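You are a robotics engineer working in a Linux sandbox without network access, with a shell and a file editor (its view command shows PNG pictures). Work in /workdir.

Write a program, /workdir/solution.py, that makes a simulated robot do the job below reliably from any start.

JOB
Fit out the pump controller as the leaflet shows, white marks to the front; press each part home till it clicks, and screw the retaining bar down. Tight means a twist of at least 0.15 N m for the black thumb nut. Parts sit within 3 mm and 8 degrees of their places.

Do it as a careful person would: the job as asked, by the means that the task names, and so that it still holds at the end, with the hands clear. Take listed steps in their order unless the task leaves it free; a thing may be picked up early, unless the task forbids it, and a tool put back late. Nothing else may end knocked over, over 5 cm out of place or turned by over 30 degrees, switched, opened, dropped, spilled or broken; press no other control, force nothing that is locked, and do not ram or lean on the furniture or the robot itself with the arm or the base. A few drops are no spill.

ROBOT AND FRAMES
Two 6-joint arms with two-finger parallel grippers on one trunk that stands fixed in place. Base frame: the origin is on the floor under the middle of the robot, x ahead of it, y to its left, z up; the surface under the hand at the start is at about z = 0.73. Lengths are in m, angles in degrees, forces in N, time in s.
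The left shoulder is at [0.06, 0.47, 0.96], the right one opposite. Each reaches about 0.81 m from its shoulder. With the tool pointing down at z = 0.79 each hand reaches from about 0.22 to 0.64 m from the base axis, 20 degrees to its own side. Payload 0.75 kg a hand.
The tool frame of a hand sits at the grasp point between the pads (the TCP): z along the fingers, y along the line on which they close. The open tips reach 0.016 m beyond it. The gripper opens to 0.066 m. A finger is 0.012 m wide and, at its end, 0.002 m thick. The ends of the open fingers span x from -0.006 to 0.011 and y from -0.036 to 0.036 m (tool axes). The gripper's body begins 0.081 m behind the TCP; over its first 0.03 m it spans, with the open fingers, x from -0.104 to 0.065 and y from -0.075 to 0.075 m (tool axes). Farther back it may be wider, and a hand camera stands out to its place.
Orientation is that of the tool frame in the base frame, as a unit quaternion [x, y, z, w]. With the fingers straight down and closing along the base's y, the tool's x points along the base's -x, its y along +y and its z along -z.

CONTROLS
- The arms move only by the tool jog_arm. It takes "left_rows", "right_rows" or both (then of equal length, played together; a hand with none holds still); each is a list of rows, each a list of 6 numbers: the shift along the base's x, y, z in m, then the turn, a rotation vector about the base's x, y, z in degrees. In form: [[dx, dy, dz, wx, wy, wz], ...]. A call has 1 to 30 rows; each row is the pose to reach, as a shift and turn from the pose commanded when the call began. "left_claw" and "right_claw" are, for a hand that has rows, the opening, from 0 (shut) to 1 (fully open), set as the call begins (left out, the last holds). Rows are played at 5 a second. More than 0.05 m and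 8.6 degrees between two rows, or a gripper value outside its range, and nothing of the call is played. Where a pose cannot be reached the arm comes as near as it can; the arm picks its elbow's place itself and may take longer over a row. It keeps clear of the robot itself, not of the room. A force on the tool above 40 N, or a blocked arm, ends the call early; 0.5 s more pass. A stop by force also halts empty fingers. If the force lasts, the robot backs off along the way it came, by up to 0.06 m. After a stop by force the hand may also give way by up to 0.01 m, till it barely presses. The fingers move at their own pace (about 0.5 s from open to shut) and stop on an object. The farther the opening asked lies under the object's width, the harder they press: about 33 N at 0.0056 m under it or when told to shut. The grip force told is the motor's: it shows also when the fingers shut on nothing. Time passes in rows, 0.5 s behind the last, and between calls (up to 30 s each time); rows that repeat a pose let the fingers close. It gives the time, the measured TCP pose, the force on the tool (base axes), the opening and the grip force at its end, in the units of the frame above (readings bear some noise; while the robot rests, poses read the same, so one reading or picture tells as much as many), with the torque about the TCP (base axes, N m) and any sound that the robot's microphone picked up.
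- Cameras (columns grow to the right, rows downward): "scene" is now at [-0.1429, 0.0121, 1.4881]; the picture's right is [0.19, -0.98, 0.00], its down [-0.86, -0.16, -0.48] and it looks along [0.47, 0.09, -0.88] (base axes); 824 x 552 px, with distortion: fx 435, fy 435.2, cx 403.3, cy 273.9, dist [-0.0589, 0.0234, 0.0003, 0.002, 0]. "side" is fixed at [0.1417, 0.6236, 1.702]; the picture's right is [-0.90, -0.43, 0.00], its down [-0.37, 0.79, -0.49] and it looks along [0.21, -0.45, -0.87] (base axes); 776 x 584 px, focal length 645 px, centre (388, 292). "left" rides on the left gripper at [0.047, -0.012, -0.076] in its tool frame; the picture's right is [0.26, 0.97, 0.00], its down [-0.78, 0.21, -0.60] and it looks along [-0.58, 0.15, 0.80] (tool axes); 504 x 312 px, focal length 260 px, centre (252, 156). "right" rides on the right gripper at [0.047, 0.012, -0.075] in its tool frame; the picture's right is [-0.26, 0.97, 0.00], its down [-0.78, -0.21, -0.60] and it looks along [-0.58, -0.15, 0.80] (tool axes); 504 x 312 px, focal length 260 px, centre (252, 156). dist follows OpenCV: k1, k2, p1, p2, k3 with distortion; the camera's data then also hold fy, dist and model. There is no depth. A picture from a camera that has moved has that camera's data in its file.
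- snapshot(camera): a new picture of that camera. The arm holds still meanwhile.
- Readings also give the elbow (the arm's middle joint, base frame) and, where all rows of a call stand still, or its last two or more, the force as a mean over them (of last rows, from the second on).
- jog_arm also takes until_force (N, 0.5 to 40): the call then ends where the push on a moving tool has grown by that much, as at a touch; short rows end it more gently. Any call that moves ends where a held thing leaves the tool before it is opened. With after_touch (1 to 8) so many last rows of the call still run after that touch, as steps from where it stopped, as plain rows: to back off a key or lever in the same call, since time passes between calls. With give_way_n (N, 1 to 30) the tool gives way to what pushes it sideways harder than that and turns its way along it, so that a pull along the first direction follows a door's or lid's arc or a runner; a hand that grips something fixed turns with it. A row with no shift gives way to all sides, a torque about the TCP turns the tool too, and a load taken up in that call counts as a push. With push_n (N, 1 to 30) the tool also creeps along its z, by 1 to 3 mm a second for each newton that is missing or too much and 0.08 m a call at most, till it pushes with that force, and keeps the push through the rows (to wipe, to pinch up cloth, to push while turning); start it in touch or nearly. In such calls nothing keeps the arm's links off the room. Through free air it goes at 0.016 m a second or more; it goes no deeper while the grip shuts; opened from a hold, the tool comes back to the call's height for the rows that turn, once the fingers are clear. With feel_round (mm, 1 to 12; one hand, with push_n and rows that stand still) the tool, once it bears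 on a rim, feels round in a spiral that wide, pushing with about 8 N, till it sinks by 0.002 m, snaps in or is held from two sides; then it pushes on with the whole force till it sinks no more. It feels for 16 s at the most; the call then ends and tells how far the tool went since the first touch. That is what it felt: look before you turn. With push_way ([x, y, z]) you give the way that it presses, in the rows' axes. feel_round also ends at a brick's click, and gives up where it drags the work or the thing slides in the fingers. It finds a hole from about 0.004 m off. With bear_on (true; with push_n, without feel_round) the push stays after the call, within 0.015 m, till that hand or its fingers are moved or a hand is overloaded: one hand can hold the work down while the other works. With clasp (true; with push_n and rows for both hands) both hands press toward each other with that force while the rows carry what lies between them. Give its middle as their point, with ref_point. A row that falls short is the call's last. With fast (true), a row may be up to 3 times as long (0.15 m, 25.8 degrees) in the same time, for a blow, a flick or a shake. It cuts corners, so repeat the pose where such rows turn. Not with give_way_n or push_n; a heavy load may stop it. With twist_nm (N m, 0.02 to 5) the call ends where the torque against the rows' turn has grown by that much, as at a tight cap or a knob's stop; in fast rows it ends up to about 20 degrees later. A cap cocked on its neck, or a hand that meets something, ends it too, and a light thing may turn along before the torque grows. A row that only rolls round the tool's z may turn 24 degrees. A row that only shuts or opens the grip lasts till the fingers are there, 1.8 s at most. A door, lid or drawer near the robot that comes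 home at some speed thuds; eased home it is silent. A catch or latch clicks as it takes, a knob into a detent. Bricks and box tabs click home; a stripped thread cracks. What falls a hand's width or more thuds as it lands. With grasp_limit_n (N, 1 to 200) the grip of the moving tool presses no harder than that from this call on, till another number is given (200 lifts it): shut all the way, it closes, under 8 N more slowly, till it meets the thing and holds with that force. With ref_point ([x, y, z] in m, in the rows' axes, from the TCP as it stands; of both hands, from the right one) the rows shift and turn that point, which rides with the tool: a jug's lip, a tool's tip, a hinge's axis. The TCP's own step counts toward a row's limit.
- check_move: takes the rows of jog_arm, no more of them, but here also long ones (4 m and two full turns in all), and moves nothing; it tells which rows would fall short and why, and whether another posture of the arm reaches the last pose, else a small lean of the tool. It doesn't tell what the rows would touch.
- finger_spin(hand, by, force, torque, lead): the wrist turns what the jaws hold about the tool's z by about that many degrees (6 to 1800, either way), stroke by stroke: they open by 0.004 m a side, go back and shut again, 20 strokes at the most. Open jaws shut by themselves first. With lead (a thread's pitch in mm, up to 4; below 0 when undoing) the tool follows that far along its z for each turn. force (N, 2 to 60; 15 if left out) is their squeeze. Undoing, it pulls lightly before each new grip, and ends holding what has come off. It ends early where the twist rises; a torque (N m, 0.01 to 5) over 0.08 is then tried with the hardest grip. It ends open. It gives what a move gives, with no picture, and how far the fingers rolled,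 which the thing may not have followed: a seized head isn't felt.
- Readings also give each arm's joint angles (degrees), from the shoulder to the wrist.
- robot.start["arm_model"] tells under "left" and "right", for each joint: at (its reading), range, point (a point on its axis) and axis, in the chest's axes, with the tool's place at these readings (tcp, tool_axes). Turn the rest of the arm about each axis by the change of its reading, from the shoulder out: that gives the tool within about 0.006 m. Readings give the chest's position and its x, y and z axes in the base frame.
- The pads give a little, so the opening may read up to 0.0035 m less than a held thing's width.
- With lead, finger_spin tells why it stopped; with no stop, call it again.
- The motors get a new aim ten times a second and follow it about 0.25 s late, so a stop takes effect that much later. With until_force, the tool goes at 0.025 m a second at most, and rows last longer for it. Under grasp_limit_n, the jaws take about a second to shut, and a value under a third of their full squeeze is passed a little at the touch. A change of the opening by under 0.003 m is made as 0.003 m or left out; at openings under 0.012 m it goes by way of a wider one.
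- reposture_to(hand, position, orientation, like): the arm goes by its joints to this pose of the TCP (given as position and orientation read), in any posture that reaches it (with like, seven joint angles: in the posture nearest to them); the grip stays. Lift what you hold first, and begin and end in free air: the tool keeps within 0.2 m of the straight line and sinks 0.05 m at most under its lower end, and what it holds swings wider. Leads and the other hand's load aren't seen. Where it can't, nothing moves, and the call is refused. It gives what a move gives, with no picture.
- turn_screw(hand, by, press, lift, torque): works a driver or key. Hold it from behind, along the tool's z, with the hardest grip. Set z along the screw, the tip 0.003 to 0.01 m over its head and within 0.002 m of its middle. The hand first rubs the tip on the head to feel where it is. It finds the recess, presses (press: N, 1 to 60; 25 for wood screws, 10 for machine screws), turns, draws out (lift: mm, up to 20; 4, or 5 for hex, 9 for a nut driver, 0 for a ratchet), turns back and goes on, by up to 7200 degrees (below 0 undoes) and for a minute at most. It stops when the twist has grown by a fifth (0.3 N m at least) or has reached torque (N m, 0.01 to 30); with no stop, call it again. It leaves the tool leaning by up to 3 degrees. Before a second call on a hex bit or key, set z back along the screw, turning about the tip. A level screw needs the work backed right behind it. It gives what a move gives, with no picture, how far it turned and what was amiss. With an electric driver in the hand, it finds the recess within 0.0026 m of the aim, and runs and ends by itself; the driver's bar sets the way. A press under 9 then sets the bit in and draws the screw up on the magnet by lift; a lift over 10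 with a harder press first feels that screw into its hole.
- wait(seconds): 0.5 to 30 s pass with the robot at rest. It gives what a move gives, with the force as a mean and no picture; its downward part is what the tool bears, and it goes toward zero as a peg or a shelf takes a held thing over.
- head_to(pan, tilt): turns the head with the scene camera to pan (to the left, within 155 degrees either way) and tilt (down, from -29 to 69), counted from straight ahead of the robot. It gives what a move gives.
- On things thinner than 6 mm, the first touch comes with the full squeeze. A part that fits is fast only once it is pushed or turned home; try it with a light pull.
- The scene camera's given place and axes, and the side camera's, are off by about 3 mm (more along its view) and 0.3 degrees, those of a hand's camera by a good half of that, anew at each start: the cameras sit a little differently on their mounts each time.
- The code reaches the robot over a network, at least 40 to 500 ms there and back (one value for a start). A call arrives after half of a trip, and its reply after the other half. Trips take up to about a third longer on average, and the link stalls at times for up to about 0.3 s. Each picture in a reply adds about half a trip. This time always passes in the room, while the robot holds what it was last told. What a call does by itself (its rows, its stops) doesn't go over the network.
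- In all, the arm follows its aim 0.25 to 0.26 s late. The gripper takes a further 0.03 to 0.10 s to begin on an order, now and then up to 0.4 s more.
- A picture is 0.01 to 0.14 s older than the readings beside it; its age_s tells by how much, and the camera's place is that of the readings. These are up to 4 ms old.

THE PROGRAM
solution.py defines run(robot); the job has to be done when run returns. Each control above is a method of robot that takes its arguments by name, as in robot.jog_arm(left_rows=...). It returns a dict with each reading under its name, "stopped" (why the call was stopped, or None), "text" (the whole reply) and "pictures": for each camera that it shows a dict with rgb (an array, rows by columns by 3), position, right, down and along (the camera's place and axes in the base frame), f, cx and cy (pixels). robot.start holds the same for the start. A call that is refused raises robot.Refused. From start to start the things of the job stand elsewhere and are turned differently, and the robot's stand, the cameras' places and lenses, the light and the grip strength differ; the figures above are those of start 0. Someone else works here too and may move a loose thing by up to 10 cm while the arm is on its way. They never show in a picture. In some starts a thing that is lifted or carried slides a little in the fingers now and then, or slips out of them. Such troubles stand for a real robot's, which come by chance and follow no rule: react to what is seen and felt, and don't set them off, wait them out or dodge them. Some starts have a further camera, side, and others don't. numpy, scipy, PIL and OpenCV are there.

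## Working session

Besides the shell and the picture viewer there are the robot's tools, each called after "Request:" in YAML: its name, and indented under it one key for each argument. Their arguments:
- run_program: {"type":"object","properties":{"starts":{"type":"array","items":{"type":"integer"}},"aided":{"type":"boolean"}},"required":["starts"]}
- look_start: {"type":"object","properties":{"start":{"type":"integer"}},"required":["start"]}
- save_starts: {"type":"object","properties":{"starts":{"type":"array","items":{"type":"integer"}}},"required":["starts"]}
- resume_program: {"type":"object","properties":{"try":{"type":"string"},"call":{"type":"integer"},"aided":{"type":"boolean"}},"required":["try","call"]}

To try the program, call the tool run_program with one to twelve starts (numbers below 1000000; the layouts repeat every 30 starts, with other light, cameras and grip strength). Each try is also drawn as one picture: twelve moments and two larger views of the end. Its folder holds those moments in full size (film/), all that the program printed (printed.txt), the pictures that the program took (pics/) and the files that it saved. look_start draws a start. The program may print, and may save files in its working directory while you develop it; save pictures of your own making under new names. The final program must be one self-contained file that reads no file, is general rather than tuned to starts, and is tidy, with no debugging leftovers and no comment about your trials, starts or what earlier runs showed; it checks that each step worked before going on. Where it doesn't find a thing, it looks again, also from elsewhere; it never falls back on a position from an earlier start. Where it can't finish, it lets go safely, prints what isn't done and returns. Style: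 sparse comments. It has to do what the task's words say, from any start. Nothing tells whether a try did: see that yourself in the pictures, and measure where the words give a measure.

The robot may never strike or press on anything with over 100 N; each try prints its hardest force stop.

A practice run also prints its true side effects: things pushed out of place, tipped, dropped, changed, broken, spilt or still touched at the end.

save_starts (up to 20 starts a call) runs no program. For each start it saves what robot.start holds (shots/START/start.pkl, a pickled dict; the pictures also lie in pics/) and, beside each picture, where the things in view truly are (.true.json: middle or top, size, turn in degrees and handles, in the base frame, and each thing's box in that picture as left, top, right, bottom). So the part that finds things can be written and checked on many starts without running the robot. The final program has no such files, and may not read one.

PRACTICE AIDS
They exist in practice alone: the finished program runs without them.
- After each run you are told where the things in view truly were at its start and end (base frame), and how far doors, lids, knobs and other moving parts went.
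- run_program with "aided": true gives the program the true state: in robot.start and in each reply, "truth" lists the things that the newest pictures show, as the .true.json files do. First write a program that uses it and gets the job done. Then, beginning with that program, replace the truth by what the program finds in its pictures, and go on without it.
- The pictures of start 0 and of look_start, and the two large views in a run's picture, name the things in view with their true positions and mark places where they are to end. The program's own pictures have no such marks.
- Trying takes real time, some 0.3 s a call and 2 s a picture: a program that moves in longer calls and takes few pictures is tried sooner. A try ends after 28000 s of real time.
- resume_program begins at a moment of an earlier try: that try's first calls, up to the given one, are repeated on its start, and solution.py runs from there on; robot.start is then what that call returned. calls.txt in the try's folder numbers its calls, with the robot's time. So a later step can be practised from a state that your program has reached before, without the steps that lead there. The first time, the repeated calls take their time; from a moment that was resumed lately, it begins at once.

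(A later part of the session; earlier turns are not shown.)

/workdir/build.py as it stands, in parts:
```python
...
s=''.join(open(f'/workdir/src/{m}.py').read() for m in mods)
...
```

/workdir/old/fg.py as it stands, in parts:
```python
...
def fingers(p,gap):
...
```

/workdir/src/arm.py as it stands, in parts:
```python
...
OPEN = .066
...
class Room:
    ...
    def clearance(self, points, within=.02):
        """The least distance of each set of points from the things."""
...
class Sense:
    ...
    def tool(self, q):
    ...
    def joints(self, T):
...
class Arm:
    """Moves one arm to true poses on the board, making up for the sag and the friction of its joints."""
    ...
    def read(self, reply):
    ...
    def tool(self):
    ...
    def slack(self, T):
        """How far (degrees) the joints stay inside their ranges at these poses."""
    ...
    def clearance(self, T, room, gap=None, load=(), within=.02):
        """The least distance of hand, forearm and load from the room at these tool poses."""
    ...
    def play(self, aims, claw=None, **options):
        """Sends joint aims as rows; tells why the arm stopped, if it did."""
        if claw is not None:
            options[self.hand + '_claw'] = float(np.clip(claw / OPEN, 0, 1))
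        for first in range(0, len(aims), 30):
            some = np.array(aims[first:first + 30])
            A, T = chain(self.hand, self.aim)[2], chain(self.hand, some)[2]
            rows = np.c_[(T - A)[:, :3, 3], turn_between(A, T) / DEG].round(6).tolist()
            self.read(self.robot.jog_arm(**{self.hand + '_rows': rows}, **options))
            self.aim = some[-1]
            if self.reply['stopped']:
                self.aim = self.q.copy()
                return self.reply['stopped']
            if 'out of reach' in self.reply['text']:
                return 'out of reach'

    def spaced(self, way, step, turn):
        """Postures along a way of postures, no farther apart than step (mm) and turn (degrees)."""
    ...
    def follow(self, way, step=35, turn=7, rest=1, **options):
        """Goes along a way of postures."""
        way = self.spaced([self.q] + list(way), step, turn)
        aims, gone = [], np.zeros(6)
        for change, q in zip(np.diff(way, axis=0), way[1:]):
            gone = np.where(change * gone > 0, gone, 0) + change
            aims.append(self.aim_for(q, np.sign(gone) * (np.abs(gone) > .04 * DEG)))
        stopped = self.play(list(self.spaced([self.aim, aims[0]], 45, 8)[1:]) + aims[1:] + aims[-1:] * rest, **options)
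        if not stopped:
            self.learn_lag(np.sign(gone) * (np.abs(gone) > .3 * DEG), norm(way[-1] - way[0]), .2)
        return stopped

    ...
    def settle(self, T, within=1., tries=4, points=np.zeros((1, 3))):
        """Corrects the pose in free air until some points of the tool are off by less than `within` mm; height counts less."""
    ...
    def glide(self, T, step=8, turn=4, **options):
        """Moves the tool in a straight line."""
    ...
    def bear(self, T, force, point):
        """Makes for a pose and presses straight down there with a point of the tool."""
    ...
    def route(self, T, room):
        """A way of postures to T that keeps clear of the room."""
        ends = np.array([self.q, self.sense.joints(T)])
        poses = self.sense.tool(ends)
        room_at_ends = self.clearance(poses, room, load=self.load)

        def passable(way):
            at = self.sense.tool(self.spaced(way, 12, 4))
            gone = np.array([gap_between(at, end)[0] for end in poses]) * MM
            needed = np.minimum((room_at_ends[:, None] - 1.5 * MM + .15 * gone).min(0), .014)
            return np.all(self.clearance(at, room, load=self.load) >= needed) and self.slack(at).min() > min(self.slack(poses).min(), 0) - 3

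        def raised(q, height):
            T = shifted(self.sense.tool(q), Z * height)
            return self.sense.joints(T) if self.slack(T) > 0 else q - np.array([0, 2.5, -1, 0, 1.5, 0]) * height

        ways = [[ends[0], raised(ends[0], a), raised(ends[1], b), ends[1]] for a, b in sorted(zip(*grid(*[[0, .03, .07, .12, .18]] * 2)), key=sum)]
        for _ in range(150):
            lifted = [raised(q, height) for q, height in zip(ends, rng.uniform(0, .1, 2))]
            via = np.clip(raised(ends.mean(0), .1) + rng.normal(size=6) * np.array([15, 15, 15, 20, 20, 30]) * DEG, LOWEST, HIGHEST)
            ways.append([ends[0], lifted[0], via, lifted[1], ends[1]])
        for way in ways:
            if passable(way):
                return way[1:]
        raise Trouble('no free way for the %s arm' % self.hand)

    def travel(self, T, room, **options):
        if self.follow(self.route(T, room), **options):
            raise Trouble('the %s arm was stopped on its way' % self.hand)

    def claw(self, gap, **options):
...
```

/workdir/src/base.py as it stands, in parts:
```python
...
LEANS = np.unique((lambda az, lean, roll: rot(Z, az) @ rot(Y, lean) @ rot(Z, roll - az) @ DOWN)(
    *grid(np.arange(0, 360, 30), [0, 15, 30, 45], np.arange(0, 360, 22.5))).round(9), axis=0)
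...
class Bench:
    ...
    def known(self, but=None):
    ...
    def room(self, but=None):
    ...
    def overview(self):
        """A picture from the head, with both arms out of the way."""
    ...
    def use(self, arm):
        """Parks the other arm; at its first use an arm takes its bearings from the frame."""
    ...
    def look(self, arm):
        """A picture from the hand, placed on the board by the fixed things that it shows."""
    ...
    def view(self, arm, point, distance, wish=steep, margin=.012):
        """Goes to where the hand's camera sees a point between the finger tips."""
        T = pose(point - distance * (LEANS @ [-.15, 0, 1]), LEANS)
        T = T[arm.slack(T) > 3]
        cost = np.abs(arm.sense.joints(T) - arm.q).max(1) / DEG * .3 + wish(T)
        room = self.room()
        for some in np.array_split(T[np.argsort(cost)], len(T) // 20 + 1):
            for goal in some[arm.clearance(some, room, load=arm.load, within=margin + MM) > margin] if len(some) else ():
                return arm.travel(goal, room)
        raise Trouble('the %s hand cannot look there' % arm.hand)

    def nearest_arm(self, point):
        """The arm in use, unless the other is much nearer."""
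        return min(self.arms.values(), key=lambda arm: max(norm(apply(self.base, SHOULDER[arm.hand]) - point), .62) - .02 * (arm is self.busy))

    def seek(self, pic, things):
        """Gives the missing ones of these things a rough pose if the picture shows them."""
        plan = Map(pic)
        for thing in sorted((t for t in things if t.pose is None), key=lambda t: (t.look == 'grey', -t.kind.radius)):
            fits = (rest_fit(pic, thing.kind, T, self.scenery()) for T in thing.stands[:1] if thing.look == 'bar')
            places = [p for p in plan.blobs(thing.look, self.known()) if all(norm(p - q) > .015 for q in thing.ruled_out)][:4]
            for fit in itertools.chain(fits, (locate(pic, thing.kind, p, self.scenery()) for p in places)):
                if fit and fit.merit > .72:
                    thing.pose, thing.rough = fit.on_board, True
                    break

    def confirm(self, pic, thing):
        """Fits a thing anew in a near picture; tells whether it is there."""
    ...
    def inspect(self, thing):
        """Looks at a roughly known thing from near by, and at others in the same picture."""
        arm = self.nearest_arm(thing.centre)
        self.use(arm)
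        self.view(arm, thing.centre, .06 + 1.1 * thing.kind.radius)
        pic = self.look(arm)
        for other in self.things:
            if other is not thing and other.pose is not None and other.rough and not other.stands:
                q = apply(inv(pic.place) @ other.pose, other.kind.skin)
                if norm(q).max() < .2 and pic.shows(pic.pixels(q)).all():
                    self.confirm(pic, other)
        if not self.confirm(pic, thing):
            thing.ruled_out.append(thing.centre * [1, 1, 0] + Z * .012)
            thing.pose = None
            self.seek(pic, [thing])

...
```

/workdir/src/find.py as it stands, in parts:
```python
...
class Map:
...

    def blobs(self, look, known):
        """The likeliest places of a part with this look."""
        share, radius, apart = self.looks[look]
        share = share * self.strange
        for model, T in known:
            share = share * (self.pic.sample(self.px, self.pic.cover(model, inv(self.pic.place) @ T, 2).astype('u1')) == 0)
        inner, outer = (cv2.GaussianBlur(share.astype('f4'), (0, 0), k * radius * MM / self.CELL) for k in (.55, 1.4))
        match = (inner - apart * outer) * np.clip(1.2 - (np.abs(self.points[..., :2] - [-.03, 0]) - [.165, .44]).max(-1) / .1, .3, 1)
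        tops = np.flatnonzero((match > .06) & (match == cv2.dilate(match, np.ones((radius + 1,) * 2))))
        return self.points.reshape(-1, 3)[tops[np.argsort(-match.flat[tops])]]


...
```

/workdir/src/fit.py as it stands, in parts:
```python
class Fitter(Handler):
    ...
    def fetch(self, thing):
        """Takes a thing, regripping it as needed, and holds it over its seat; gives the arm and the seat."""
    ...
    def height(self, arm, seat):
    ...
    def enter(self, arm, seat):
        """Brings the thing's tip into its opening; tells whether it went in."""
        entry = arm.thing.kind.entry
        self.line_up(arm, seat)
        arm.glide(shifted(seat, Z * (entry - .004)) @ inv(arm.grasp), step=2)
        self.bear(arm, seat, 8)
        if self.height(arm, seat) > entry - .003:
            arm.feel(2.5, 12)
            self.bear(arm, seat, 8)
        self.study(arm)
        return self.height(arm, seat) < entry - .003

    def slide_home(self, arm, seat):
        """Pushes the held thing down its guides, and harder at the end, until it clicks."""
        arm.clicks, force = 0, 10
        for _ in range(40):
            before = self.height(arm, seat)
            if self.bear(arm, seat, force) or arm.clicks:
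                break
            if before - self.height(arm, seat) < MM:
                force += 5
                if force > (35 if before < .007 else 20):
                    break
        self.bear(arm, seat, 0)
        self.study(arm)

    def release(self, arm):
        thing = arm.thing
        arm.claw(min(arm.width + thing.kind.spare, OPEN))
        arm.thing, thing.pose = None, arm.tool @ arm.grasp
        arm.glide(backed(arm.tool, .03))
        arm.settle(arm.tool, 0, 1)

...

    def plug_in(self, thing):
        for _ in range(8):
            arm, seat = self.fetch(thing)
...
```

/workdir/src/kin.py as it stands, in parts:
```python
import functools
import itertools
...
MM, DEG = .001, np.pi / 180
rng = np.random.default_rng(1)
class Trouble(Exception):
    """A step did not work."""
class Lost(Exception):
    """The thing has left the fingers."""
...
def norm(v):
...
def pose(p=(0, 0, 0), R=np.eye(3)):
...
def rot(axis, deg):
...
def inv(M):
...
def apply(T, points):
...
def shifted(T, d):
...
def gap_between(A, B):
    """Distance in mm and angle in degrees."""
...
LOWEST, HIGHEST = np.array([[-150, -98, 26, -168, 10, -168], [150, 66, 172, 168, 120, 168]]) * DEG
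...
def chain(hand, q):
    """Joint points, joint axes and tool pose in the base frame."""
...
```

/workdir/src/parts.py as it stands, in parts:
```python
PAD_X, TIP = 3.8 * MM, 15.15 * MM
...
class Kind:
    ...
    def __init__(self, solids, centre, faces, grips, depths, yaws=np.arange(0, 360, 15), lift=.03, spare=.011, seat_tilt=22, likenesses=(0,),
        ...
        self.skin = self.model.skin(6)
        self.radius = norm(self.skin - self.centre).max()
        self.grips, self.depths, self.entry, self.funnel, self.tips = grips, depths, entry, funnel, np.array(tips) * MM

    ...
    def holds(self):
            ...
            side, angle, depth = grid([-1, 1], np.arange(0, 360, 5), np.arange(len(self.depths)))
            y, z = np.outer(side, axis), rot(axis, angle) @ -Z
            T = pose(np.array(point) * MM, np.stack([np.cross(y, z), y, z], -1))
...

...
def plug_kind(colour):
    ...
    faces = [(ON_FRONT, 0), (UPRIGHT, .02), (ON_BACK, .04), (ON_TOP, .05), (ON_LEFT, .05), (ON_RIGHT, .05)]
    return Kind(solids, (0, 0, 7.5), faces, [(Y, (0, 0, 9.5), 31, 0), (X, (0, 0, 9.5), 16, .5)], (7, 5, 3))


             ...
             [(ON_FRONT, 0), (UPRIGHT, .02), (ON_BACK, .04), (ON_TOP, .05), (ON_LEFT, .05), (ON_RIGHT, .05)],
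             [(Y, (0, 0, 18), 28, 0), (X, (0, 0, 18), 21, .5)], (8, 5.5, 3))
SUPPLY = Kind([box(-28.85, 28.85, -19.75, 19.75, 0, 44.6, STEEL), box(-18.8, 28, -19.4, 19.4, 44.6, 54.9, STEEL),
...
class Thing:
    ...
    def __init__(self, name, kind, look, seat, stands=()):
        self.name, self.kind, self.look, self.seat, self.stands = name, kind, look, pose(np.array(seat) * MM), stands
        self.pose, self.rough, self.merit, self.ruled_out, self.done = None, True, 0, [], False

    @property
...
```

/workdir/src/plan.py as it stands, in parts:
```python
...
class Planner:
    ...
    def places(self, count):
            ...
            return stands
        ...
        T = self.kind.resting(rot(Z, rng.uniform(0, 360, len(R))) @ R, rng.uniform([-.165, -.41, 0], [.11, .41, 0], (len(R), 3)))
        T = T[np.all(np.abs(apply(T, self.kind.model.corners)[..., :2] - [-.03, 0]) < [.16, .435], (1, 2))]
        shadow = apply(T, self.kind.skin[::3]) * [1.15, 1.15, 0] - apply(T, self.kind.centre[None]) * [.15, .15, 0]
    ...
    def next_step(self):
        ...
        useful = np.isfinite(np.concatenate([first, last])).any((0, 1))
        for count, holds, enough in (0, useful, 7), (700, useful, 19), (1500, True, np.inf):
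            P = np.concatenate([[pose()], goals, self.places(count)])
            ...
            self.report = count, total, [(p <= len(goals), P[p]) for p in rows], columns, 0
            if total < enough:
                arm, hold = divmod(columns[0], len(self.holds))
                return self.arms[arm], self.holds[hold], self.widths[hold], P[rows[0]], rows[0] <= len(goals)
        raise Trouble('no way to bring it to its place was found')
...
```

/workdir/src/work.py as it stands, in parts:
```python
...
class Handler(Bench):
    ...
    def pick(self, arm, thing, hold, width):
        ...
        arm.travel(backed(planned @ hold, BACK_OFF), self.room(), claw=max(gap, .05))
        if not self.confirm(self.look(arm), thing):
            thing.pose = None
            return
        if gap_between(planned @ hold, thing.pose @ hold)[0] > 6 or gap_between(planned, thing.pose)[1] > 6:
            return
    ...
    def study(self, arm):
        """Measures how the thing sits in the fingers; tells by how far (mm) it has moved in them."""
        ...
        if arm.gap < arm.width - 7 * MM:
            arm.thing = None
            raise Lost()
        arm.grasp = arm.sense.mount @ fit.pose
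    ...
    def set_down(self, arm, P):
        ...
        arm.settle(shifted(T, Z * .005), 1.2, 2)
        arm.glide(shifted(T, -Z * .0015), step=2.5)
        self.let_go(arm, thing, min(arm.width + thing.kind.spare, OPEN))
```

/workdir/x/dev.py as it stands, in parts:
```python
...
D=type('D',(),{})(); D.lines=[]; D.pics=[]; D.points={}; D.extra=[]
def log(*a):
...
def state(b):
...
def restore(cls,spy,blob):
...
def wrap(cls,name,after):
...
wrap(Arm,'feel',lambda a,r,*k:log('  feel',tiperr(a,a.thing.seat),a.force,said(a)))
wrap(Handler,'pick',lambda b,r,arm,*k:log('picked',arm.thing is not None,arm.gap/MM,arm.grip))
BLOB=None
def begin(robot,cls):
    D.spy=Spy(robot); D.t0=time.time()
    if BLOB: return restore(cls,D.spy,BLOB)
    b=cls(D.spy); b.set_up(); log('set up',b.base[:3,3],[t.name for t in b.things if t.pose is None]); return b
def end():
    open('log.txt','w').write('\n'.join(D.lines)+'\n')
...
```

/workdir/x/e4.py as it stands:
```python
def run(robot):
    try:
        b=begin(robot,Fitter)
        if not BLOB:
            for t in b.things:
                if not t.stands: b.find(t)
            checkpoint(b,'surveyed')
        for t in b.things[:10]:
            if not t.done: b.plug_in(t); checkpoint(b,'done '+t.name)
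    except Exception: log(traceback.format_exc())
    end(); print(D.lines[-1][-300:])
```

View /workdir/v/a.png

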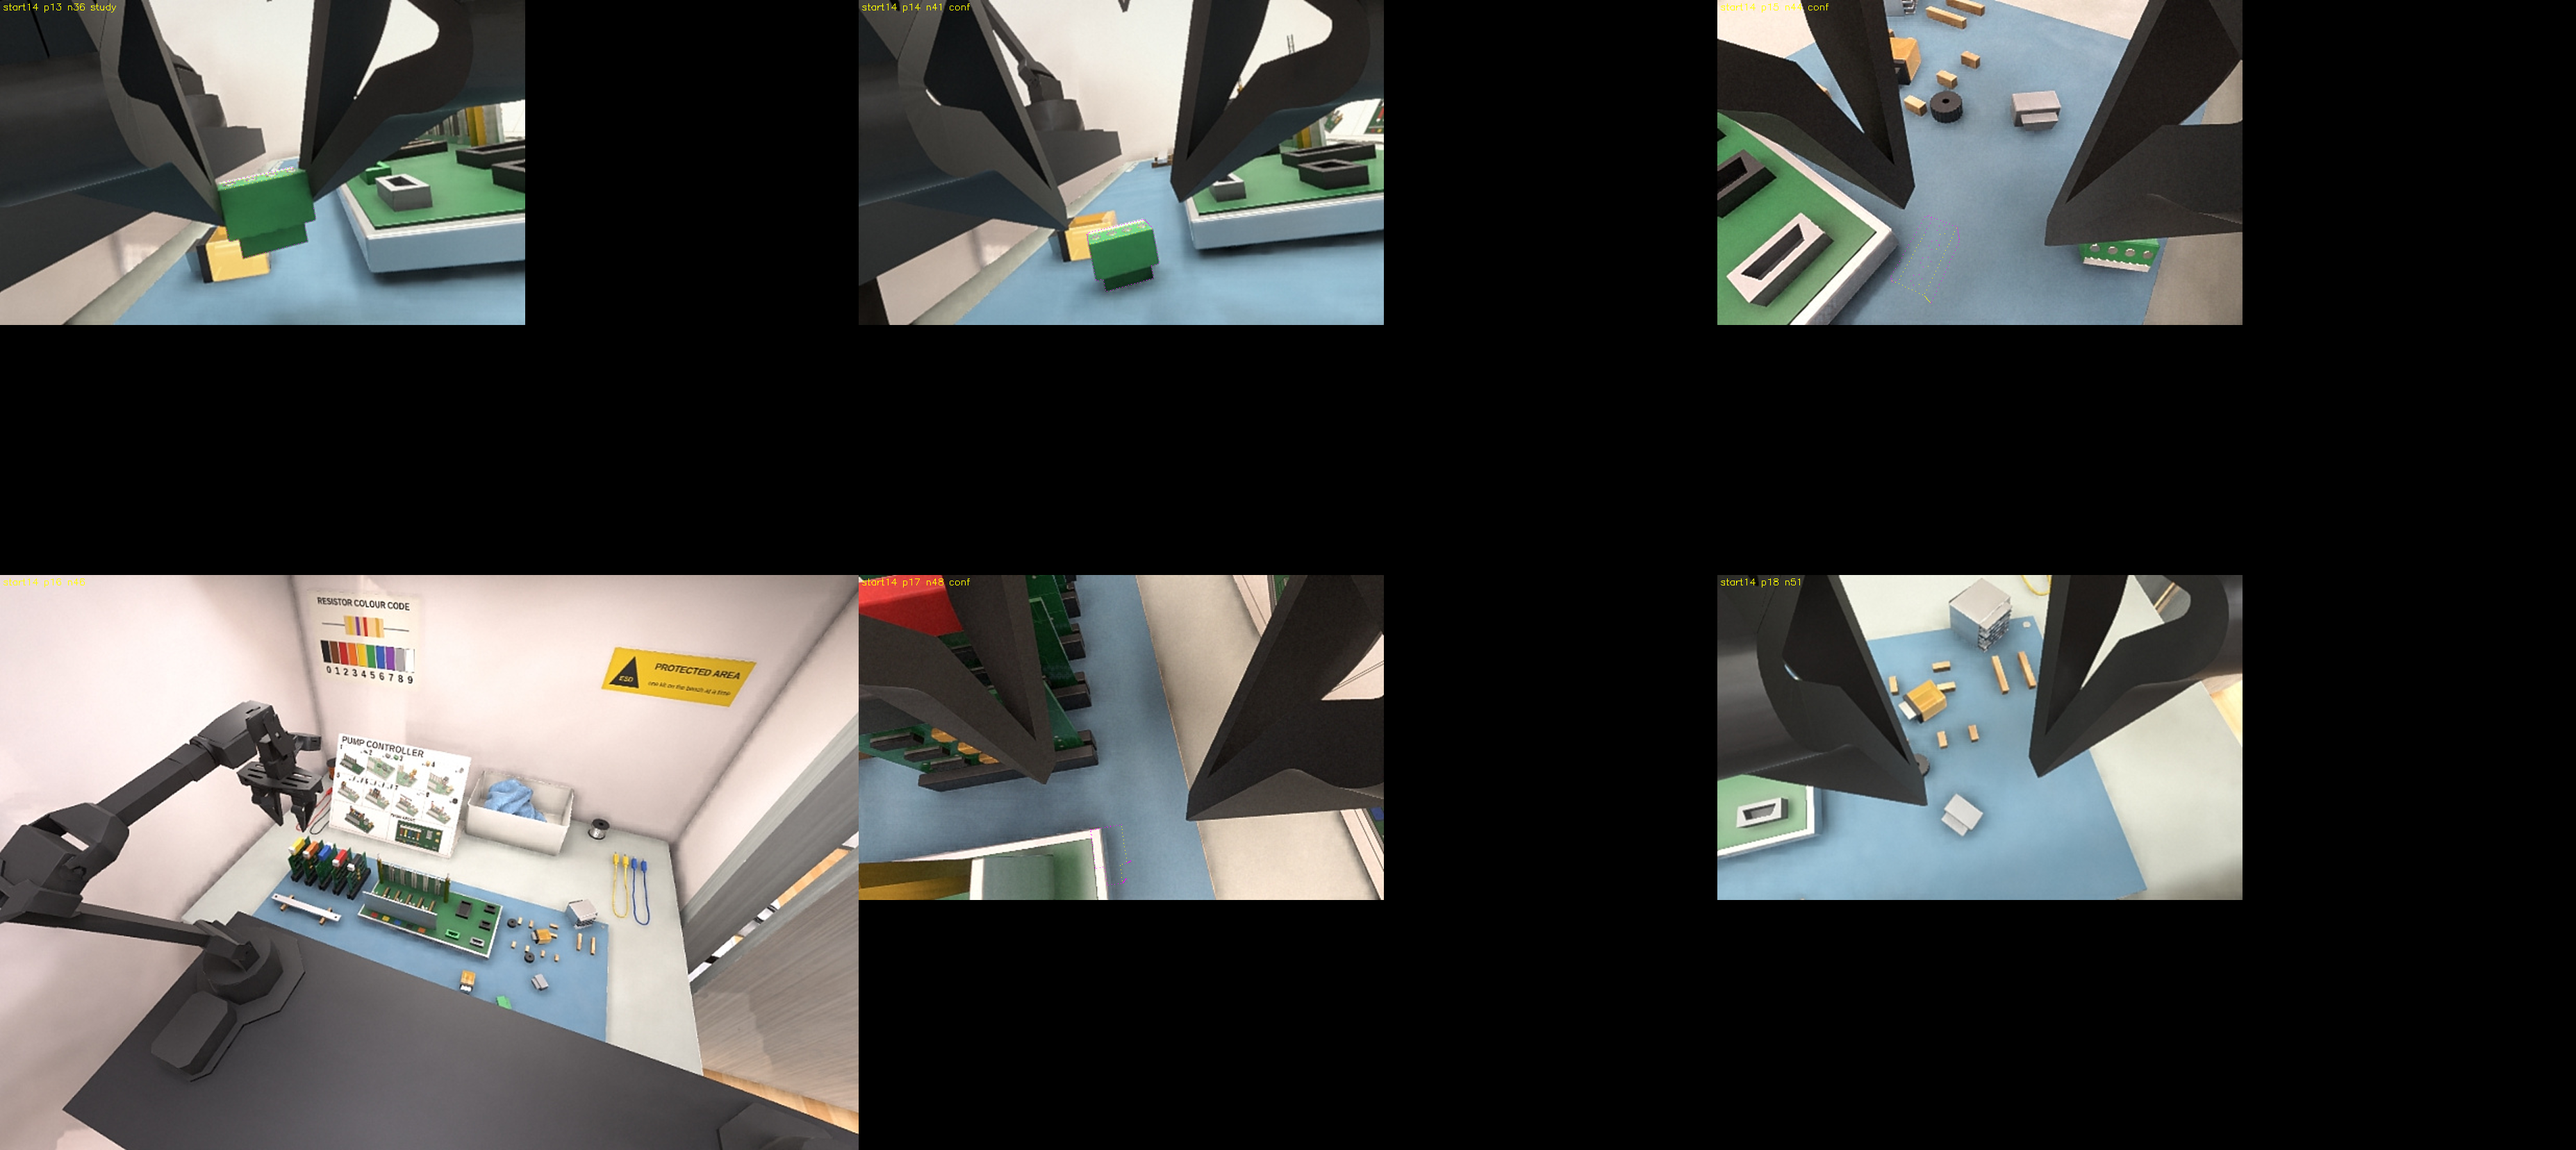

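```bash
cd /workdir && cat > ed.py <<'E'
def sub(f,a,b):
    f='/workdir/'+f; s=open(f).read(); assert s.count(a)==1,(f,s.count(a),a); open(f,'w').write(s.replace(a,b))
def swap(f,start,end,new):
    """replaces from `start` up to (not including) `end`; end None = to the end of the file"""
    f='/workdir/'+f; s=open(f).read(); assert s.count(start)==1,(f,s.count(start),start); i=s.index(start); j=len(s) if end is None else s.index(end,i+1)
    open(f,'w').write(s[:i]+new+s[j:])
E
python - <<'E'
from ed import *
swap('src/arm.py',"        for first in range(0, len(aims), 30):","            some = np","""        way = np.array([self.aim] + list(aims))
        shift, angle = gap_between(chain(self.hand, way[:-1])[2], chain(self.hand, way[1:])[2])
        aims = np.vstack([np.linspace(a, b, int(parts) + 2)[1:] for a, b, parts in zip(way, way[1:], np.maximum(shift / 46, angle / 8.1))])
        for first in range(0, len(aims), 30):
""")
sub('src/arm.py',"some = np.array(aims[first:first + 30])","some = aims[first:first + 30]")
sub('src/arm.py',"self.play(list(self.spaced([self.aim, aims[0]], 45, 8)[1:]) + aims[1:] + aims[-1:] * rest, **options)","self.play(aims + aims[-1:] * rest, **options)")
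swap('src/arm.py',"        def passable(way):","        def raised","""        def passable(way, margin):
            at = self.sense.tool(self.spaced(way, 12, 4))
            gone = np.array([gap_between(at, end)[0] for end in poses]) * MM
            needed = np.minimum((room_at_ends[:, None] - 1.5 * MM + 10 * margin * gone).min(0), margin)
            return np.all(self.clearance(at, room, load=self.load) >= needed) and self.slack(at).min() > min(self.slack(poses).min(), 0) - 3

""")
swap('src/arm.py',"        for _ in range(150):","    def travel","""        for _ in range(100):
            lifted = [self.sense.joints(shifted(T, rng.uniform(0, .1) * Z - rng.uniform(0, .05) * T[:3, 2])) for T in poses]
            via = np.clip(raised(ends.mean(0), .1) + rng.normal(size=6) * np.array([15, 15, 15, 20, 20, 30]) * DEG, LOWEST, HIGHEST)
            ways.append([ends[0], lifted[0], via, lifted[1], ends[1]])
        for margin, way in itertools.product((.015, .006), ways):
            if passable(way, margin):
                return way[1:]
        raise Trouble('no free way for the %s arm' % self.hand)

""")
# parts
sub('src/parts.py',"[(Y, (0, 0, 9.5), 31, 0), (X, (0, 0, 9.5), 16, .5)], (7, 5, 3))","[(Y, (0, 0, 9.5), 31, 0), (X, (0, 0, 9.5), 16, .5), (Z, (0, 0, 4.8), 26, 6)], (7, 5, 3))")
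sub('src/parts.py',"[(Y, (0, 0, 18), 28, 0), (X, (0, 0, 18), 21, .5)], (8, 5.5, 3))","[(Y, (0, 0, 18), 28, 0), (X, (0, 0, 18), 21, .5), (Z, (0, 0, 13.2), 43, 6)], (8, 5.5, 3))")
sub('src/parts.py',"y, z = np.outer(side, axis), rot(axis, angle) @ -Z","y, z = np.outer(side, axis), rot(axis, angle) @ (X if axis is Z else -Z)")
sub('src/parts.py',"""        self.pose, self.rough, self.merit, self.ruled_out, self.done = None, True, 0, [], False
""","""        self.pose, self.rough, self.merit, self.done = None, True, 0, False
        self.last_seen, self.ruled_out, self.stops = None, [], []

    def lose(self):
        self.pose, self.last_seen = None, self.centre * [1, 1, 0]
""")
# base
swap('src/base.py',"        for some in np.array_split(T[np.argsort(cost)]","    def nearest_arm","""        self.go_to_any(arm, T[np.argsort(cost)], self.room(), margin)

    def go_to_any(self, arm, goals, room, margin):
        \"\"\"Goes to the first of some poses that is free and has a free way to it.\"\"\"
        free = (goal for some in np.array_split(goals, len(goals) // 20 + 1) if len(some)
                for goal in some[arm.clearance(some, room, load=arm.load, within=margin + MM) > margin])
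        for goal in itertools.islice(free, 4):
            with contextlib.suppress(Trouble):
                arm.travel(goal, room)
                return goal
        raise Trouble('the %s hand cannot get there' % arm.hand)

""")
sub('src/base.py',"""        room = self.room()
        self.go_to_any""","""        self.go_to_any""")
sub('src/kin.py',"import functools","import contextlib\nimport functools")
sub('src/base.py',"plan.blobs(thing.look, self.known())","plan.blobs(thing.look, self.known(), thing.last_seen)")
sub('src/find.py',"def blobs(self, look, known):","def blobs(self, look, known, last_seen):")
sub('src/find.py',"""        return self.points.reshape(-1, 3)[tops[np.argsort(-match.flat[tops])]]""","""        if last_seen is not None:
            match *= 1 + (norm(self.points - last_seen) < .12)
        return self.points.reshape(-1, 3)[tops[np.argsort(-match.flat[tops])]]""")
swap('src/base.py',"        if not self.confirm(pic, thing):\n            thing.ruled_out",None,"""        self.check(pic, thing)

    def check(self, pic, thing):
        \"\"\"Tells whether a thing is still about where it was; if not, seeks it in the rest of the picture.\"\"\"
        if self.confirm(pic, thing):
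            return True
        self.rule_out(thing)
        self.seek(pic, [thing])
        return False

    def rule_out(self, thing):
        if thing.rough:
            thing.ruled_out.append(thing.centre * [1, 1, 0] + Z * .012)
            thing.pose = None
        else:
            thing.lose()

    def find(self, thing):
        \"\"\"Makes sure where a thing is, looking from the head and from the hands as needed.\"\"\"
        lookouts = [np.array([x, y, 0]) for y in np.arange(-.42, .43, .12) for x in (-.15, -.04, .08)]
        if thing.last_seen is not None:
            lookouts.sort(key=lambda point: norm(point - thing.last_seen))
        lookouts = [None] + lookouts[:6] + [None] + lookouts[6:]
        for _ in range(60):
            if thing.pose is not None and not thing.rough:
                thing.ruled_out = []
                return
            try:
                if thing.pose is not None:
                    self.inspect(thing)
                elif lookouts and lookouts[0] is None:
                    lookouts.pop(0)
                    self.seek(self.overview(), self.things)
                elif lookouts:
                    point = lookouts.pop(0)
                    arm = self.nearest_arm(point)
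                    self.use(arm)
                    self.view(arm, point, .18)
                    arm.claw(OPEN)
                    self.seek(self.look(arm), [thing])
            except Trouble:
                if thing.pose is not None:
                    self.rule_out(thing)
        raise Trouble('it was not found')
""")
# plan
sub('src/plan.py',"""        T = T[np.all(np.abs(apply(T, self.kind.model.corners)""","""        T = np.concatenate([np.reshape(self.thing.stops, (-1, 4, 4)), T])
        T = T[np.all(np.abs(apply(T, self.kind.model.corners)""")
sub('src/plan.py',"""            if total < enough:
""","""            if total < enough:
                self.thing.stops = P[rows[:-1]]
""")
sub('src/plan.py',"for count, holds, enough in (0, useful, 7), (700, useful, 19), (1500, True, np.inf):","for count, holds, enough in (0, useful, 7), (1200, useful, 17), (1500, True, np.inf):")
# work
sub('src/work.py',"""        if not self.confirm(self.look(arm), thing):
            thing.pose = None
            return
""","""        if not self.check(self.look(arm), thing):
            return
""")
sub('src/work.py',"""        if not self.confirm(self.look(arm), thing):
            thing.pose = None
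""","""        self.check(self.look(arm), thing)
""")
sub('src/work.py',"""            arm.thing = None
            raise Lost()""","""            arm.thing, thing.last_seen = None, arm.tool[:3, 3] * [1, 1, 0]
            raise Lost()""")
sub('src/work.py',"""        arm.glide(shifted(T, -Z * .0015), step=2.5)
""","""        if arm.glide(shifted(T, -Z * .0015), step=2.5) or (arm.tool - T)[2, 3] > .004:
            arm.glide(shifted(T, Z * thing.kind.lift))
            thing.stops = []
            return
""")
swap('src/fit.py',"    def slide_home","    def release","""    def slide_home(self, arm, seat):
        \"\"\"Pushes the held thing down its guides, and harder at the end, until it clicks.\"\"\"
        force = 12
        for _ in range(40):
            before = self.height(arm, seat)
            if arm.clicks or force > (36 if before < .007 else 24) or self.bear(arm, seat, force):
                break
            force += 6 * (before - self.height(arm, seat) < MM)
        self.bear(arm, seat, 0)
        self.study(arm)

""")
swap('src/fit.py',"    def plug_in",None,"""    def poke(self, arm, thing, forces):
        \"\"\"Presses on a thing's top with the shut fingers.\"\"\"
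        top, tip = apply(thing.pose, thing.kind.top), np.array([PAD_X, 0, TIP])
        T = pose(top + Z * .025 - LEANS @ tip, LEANS)
        low = shifted(T, -Z * .032)
        T = T[(np.minimum(arm.slack(T), arm.slack(low)) > 2) & (arm.clearance(low, self.room(thing), 0) > .003)]
        arm.claw(0)
        over = self.go_to_any(arm, T[np.argsort(np.abs(arm.sense.joints(T) - arm.q).max(1) + 8 * T[:, 2, 2])], self.room(), .004)
        self.look(arm)
        arm.glide(shifted(over, -Z * .019))
        arm.settle(shifted(over, -Z * .019), 1, 2, tip[None])
        arm.glide(shifted(over, -Z * .026), step=2)
        for force in forces:
            if arm.bear(shifted(over, Z * (arm.tool - over)[2, 3]), force, tip) or arm.clicks:
                break
        arm.glide(over, step=4)
        arm.claw(.05)
        arm.settle(arm.tool, 0, 1)

    def press_home(self, arm, thing, seat):
        \"\"\"Makes sure that a thing that stands in its socket is home; tells whether it is.\"\"\"
        for forces in (12, 24, 31, 36), (20, 34, 48), (20, 34, 60), None:
            pic = self.look(arm)
            rise = self.rise(pic, thing, seat)
            if rise is None and not arm.clicks:
                self.check(pic, thing)
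                return False
            if (rise or 0) < (.002 if arm.clicks else .0012) and (arm.clicks or not forces):
                return True
            if forces:
                thing.pose = shifted(seat, Z * (rise or 0))
                self.poke(arm, thing, forces)
        return bool(arm.clicks)

    def plug_in(self, thing):
        for _ in range(8):
            with contextlib.suppress(Lost):
                arm, seat = self.fetch(thing)
                arm.clicks = 0
                if any(self.enter(arm, seat) for _ in range(3)):
                    self.slide_home(arm, seat)
                if self.height(arm, seat) > .006 and not arm.clicks:
                    arm.glide(shifted(seat, Z * (thing.kind.entry + .016)) @ inv(arm.grasp))
                    continue
                self.release(arm)
                if self.press_home(arm, thing, seat):
                    thing.pose, thing.done = seat, True
                    return
        raise Trouble('it did not go in')
""")
sub('src/fit.py',"""        if self.height(arm, seat) > entry - .003:
            arm.feel""","""        if self.height(arm, seat) > entry - .003 and not arm.clicks:
            arm.feel""")
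sub('src/parts.py',"        self.radius = ","        self.top = Z * self.model.high[:, 2].max()\n        self.radius = ")
sub('x/dev.py',"wrap(Handler,'pick'","wrap(Fitter,'poke',lambda b,r,arm,*k:log('POKED',arm.clicks))\nwrap(Handler,'pick'")
sub('x/dev.py',"def end():","""_route=Arm.route
def route(a,T,room):
    try: return _route(a,T,room)
    except Trouble: log('NO ROUTE'); D.extra.append(('route',state(D.b),a.hand,T)); raise
Arm.route=route
def end():""")
sub('x/dev.py',"""    if BLOB: return restore(cls,D.spy,BLOB)
    b=cls(D.spy);""","""    if BLOB: D.b=restore(cls,D.spy,BLOB); return D.b
    b=D.b=cls(D.spy);""")
E
cat tplan.py; cat devlib.py | head -20; python build.py x/dev.py x/e4.py
```

```text
from devlib import *
import json
def fake(N):
    st=pickle.load(open(f'shots/{N}/start.pkl','rb'))
    tr={}
    for f in ('scene','side','left','right'):
        try: J=json.load(open(f'shots/{N}/pics/000_{f}.true.json'))
        except FileNotFoundError: continue
        J=J['things'] if isinstance(J,dict) else J
        for t in J: tr[(t['name'],tuple(t['centre']))]=t
    tr=list(tr.values())
    F=[t for t in tr if t['name']=='controller frame'][0]['centre']; o=np.array([F[0],F[1],.74])
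    b=Bench.__new__(Bench); b.base=pose(-o); b.things=kit(); b.arms={}; b.busy=None
    for h in HANDS:
        a=Arm.__new__(Arm); a.hand=h; a.sense=Sense(h,b.base,pose()); a.thing=None; a.gap=OPEN; b.arms[h]=a
    for th in b.things:
        w={'green':'green term','grey':'grey term','amber':'relay','steel':'supply','black':'nut','bar':'retaining','card':th.name.split()[0]+' plug-in'}[th.look]
        c=[t for t in tr if w in t['name']]
        if not c: print('missing',th.name); continue
        t=c[0]; tr.remove(t); c=np.array(t['centre'])-o
        if th.stands:
            th.pose=min(th.stands,key=lambda T:abs(T[1,3]-c[1])+.01*((T[0,0]>0)!=(t['yaw']<0)))
        else:
            R=UPRIGHT if t['tilt']<45 else ON_LEFT if th.look=='steel' else ON_FRONT
            th.pose=th.kind.resting(rot(Z,t['yaw']+90)@R,c*[1,1,0])
        th.rough=False
    return b,o
if __name__=='__main__':
  for N in map(int,sys.argv[1:]):
    b,o=fake(N); print('==',N,o)
    for th in b.things:
        t=time.time()
        if th.pose is None: th.pose=th.seat; continue
        P=Planner(b,th)
        try: P.next_step(); ok=''
        except Trouble as e: ok='FAIL'
        count,total,path,grips,it=P.report; H=len(P.holds); prev=th.pose; d=[]
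        for (seat,T),g in zip(path,grips):
            h=P.holds[g%H]; tl=lambda A:np.arccos(-(A@h)[2,2])/DEG
            d.append('%s w%.0f c%.1f %.0f>%.0f(%s)'%('LR'[g//H],P.widths[g%H]/MM,P.costs[g%H],tl(prev),tl(T),'seat' if seat else '%d,%d %s'%(T[0,3]/MM,T[1,3]/MM,'up' if T[2,2]>.9 else 'ly'))); prev=T
        print(th.name[:11].ljust(11),ok,count,'%.1f'%total,' '.join(d),'it',it,'%.1fs'%(time.time()-t))
        th.pose=th.seat
import pickle,sys,time,os
MODS=open('/workdir/src/ORDER').read().split()
for f in MODS: exec(compile(open(f'/workdir/src/{f}.py').read(),f'/workdir/src/{f}.py','exec'))
def overlay(pic,things_list,sc=2,flip=True,tag='',crop=None):
    im=cv2.resize(np.ascontiguousarray(pic.rgb[...,::-1]),None,fx=sc,fy=sc,interpolation=cv2.INTER_CUBIC)
    for k,things in enumerate(things_list):
        o=Outline(pic,things,most=4000)
        for p,c in zip(o.px,o.crease):
            u=np.rint((p+.5)*sc-.5).astype(int); im[u[1]:u[1]+1+(sc>2.5),u[0]:u[0]+1+(sc>2.5)]=[(255,0,255),(0,0,255),(255,255,0)][k%3] if not c else (0,255,255)
    if crop is not None:
        c,w=crop; im=cv2.getRectSubPix(im,(w,w),tuple(float(v) for v in np.rint((np.array(c)+.5)*sc)-.5))
    if flip: im=im[::-1,::-1].copy()
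    cv2.putText(im,tag,(4,14),0,0.45,(0,255,255),1)
    return im
def sheet(ims,cols,out='/workdir/v/a.png'):
    h=max(i.shape[0] for i in ims); w=max(i.shape[1] for i in ims)
    ims=[cv2.copyMakeBorder(i,0,h-i.shape[0],0,w-i.shape[1],0) for i in ims]
    while len(ims)%cols: ims.append(np.zeros_like(ims[0]))
    cv2.imwrite(out,np.vstack([np.hstack(ims[k:k+cols]) for k in range(0,len(ims),cols)]))
np.set_printoptions(suppress=True,linewidth=200,precision=3)
1610 lines
```

Request:
run_program:
  starts: [0,4,14]

```text
start 0: the program ran to its end; ended at 1298 s after 705 calls; force stops 0; side effects: rack red is still touched; picture: runs/021_start0/film.png
truly, at the start (base frame, m): retaining bar middle [0.287, 0.41, 0.756], turned -90.0 degrees; red plug-in card middle [0.417, 0.364, 0.793], turned -90.0 degrees; yellow plug-in card middle [0.417, 0.499, 0.793], turned -90.0 degrees; blue plug-in card middle [0.417, 0.411, 0.793], turned 90.0 degrees; black plug-in card middle [0.417, 0.319, 0.793], turned -90.0 degrees; orange plug-in card middle [0.417, 0.454, 0.793], turned -90.0 degrees; supply module middle [0.32, -0.301, 0.76], turned -42.0 degrees; amber relay middle [0.338, -0.108, 0.75], turned 18.0 degrees; amber relay middle [0.241, -0.135, 0.75], turned -10.0 degrees; green terminal plug middle [0.292, -0.118, 0.748], turned 179.0 degrees; grey terminal plug middle [0.305, -0.164, 0.748], turned 92.0 degrees; black thumb nut middle [0.254, -0.039, 0.747], turned 102.0 degrees; black thumb nut middle [0.263, 0.069, 0.747], turned 46.0 degrees; controller frame middle [0.392, 0.1, 0.807], turned -90.0 degrees; controller kit board middle [0.362, 0.1, 0.745], turned -90.0 degrees; controller leaflet middle [0.707, 0.328, 0.863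], turned -90.0 degrees
truly, at the end (base frame, m): retaining bar middle [0.286, 0.41, 0.756], turned -90.0 degrees; red plug-in card middle [0.373, 0.221, 0.904], turned -90.0 degrees; yellow plug-in card middle [0.416, 0.498, 0.793], turned -90.0 degrees; blue plug-in card middle [0.416, 0.412, 0.793], turned 90.0 degrees; black plug-in card middle [0.416, 0.318, 0.793], turned -90.0 degrees; orange plug-in card middle [0.416, 0.453, 0.793], turned -90.0 degrees; supply module middle [0.416, 0.016, 0.798], turned -90.0 degrees; amber relay middle [0.44, -0.046, 0.788], turned -90.0 degrees; amber relay middle [0.388, -0.046, 0.788], turned -90.0 degrees; green terminal plug middle [0.333, 0.021, 0.779], turned -90.0 degrees; grey terminal plug middle [0.333, -0.039, 0.779], turned -90.0 degrees; black thumb nut middle [0.253, -0.039, 0.747], turned 102.0 degrees; black thumb nut middle [0.262, 0.069, 0.747], turned 46.0 degrees; controller frame middle [0.388, 0.096, 0.807], turned -90.0 degrees; controller kit board middle [0.361, 0.1, 0.745], turned -90.0 degrees; controller leaflet middle [0.707, 0.328, 0.863], turned -90.0 degrees
705 calls 2188 s
     ~~~~~~~~~~~~~~~~~~~~~~~~~~~~~~^^
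  File "solution.py", line 1548, in g
    r=f(self,*a,**k); after(self,r,*a,**k); return r
  File "solution.py", line 1289, in next_step
    raise Trouble('no way to bring it to its place was found')
<run_path>.Trouble: no way to bring it to its place was found

start 4: the program ran to its end; ended at 851 s after 481 calls; force stops 0; side effects: rack red is still touched; picture: runs/021_start4/film.png
truly, at the start (base frame, m): retaining bar middle [0.287, 0.41, 0.756], turned -90.0 degrees; red plug-in card middle [0.417, 0.364, 0.793], turned -90.0 degrees; yellow plug-in card middle [0.417, 0.499, 0.793], turned -90.0 degrees; blue plug-in card middle [0.417, 0.411, 0.793], turned 90.0 degrees; black plug-in card middle [0.417, 0.319, 0.793], turned -90.0 degrees; orange plug-in card middle [0.417, 0.454, 0.793], turned -90.0 degrees; supply module middle [0.371, -0.352, 0.758], turned -90.0 degrees; amber relay middle [0.456, -0.175, 0.75], turned -105.0 degrees; amber relay middle [0.382, -0.266, 0.75], turned -112.0 degrees; green terminal plug middle [0.277, -0.076, 0.748], turned -146.0 degrees; grey terminal plug middle [0.402, -0.131, 0.748], turned 123.0 degrees; black thumb nut middle [0.314, -0.178, 0.747], turned 71.0 degrees; black thumb nut middle [0.254, -0.224, 0.747], turned -110.0 degrees; controller frame middle [0.392, 0.1, 0.807], turned -90.0 degrees; controller kit board middle [0.362, 0.1, 0.745], turned -90.0 degrees; controller leaflet middle [0.707, 0.328, 0.863], turned -90.0 degrees
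truly, at the end (base frame, m): retaining bar middle [0.287, 0.411, 0.756], turned -90.0 degrees; red plug-in card middle [0.388, 0.227, 0.895], turned -90.0 degrees; yellow plug-in card middle [0.417, 0.499, 0.793], turned -90.0 degrees; blue plug-in card middle [0.417, 0.412, 0.793], turned 90.0 degrees; black plug-in card middle [0.417, 0.319, 0.793], turned -90.0 degrees; orange plug-in card middle [0.417, 0.454, 0.793], turned -90.0 degrees; supply module middle [0.417, 0.02, 0.798], turned -90.0 degrees; amber relay middle [0.389, -0.042, 0.788], turned -90.0 degrees; amber relay middle [0.441, -0.042, 0.788], turned -90.0 degrees; green terminal plug middle [0.334, 0.025, 0.779], turned -91.0 degrees; grey terminal plug middle [0.334, -0.035, 0.779], turned -91.0 degrees; black thumb nut middle [0.314, -0.177, 0.747], turned 71.0 degrees; black thumb nut middle [0.254, -0.223, 0.747], turned -110.0 degrees; controller frame middle [0.39, 0.1, 0.807], turned -90.0 degrees; controller kit board middle [0.362, 0.101, 0.745], turned -90.0 degrees; controller leaflet middle [0.707, 0.328, 0.863], turned -90.0 degrees
481 calls 1343 s
     ~~~~~~~~~~~~~~~~~~~~~~~~~~~~~~^^
  File "solution.py", line 1548, in g
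    r=f(self,*a,**k); after(self,r,*a,**k); return r
  File "solution.py", line 1289, in next_step
    raise Trouble('no way to bring it to its place was found')
<run_path>.Trouble: no way to bring it to its place was found

start 14: the program ran to its end; ended at 877 s after 400 calls; force stops 0; side effects: none; picture: runs/021_start14/film.png
truly, at the start (base frame, m): retaining bar middle [0.287, 0.51, 0.756], turned -90.0 degrees; red plug-in card middle [0.417, 0.464, 0.793], turned -90.0 degrees; yellow plug-in card middle [0.417, 0.599, 0.793], turned -90.0 degrees; blue plug-in card middle [0.417, 0.511, 0.793], turned 90.0 degrees; black plug-in card middle [0.417, 0.419, 0.793], turned -90.0 degrees; orange plug-in card middle [0.417, 0.554, 0.793], turned -90.0 degrees; supply module middle [0.521, -0.164, 0.76], turned 19.0 degrees; amber relay middle [0.243, 0.06, 0.75], turned 96.0 degrees; amber relay middle [0.42, -0.076, 0.75], turned 25.0 degrees; green terminal plug middle [0.271, 0.001, 0.748], turned 29.0 degrees; grey terminal plug middle [0.298, -0.091, 0.748], turned 40.0 degrees; black thumb nut middle [0.354, -0.06, 0.747], turned 69.0 degrees; black thumb nut middle [0.436, -0.003, 0.747], turned -154.0 degrees; controller frame middle [0.392, 0.2, 0.807], turned -90.0 degrees; controller kit board middle [0.362, 0.2, 0.745], turned -90.0 degrees
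truly, at the end (base frame, m): retaining bar middle [0.287, 0.51, 0.756], turned -90.0 degrees; red plug-in card middle [0.417, 0.463, 0.793], turned -90.0 degrees; yellow plug-in card middle [0.417, 0.598, 0.793], turned -90.0 degrees; blue plug-in card middle [0.417, 0.512, 0.793], turned 90.0 degrees; black plug-in card middle [0.417, 0.418, 0.793], turned -90.0 degrees; orange plug-in card middle [0.417, 0.553, 0.793], turned -90.0 degrees; supply module middle [0.419, 0.12, 0.798], turned -90.0 degrees; amber relay middle [0.391, 0.058, 0.788], turned -90.0 degrees; amber relay middle [0.443, 0.058, 0.788], turned -90.0 degrees; green terminal plug middle [0.336, 0.125, 0.779], turned -91.0 degrees; grey terminal plug middle [0.336, 0.065, 0.779], turned -90.0 degrees; black thumb nut middle [0.354, -0.06, 0.747], turned 69.0 degrees; black thumb nut middle [0.436, -0.003, 0.747], turned -154.0 degrees; controller frame middle [0.392, 0.2, 0.807], turned -90.0 degrees; controller kit board middle [0.362, 0.2, 0.745], turned -90.0 degrees
400 calls 1245 s
~^^^^^^^
  File "solution.py", line 1548, in g
    r=f(self,*a,**k); after(self,r,*a,**k); return r
  File "solution.py", line 1386, in fetch
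    self.find(thing)
    ~~~~~~~~~^^^^^^^
  File "solution.py", line 1223, in find
    raise Trouble('it was not found')
<run_path>.Trouble: it was not found
```

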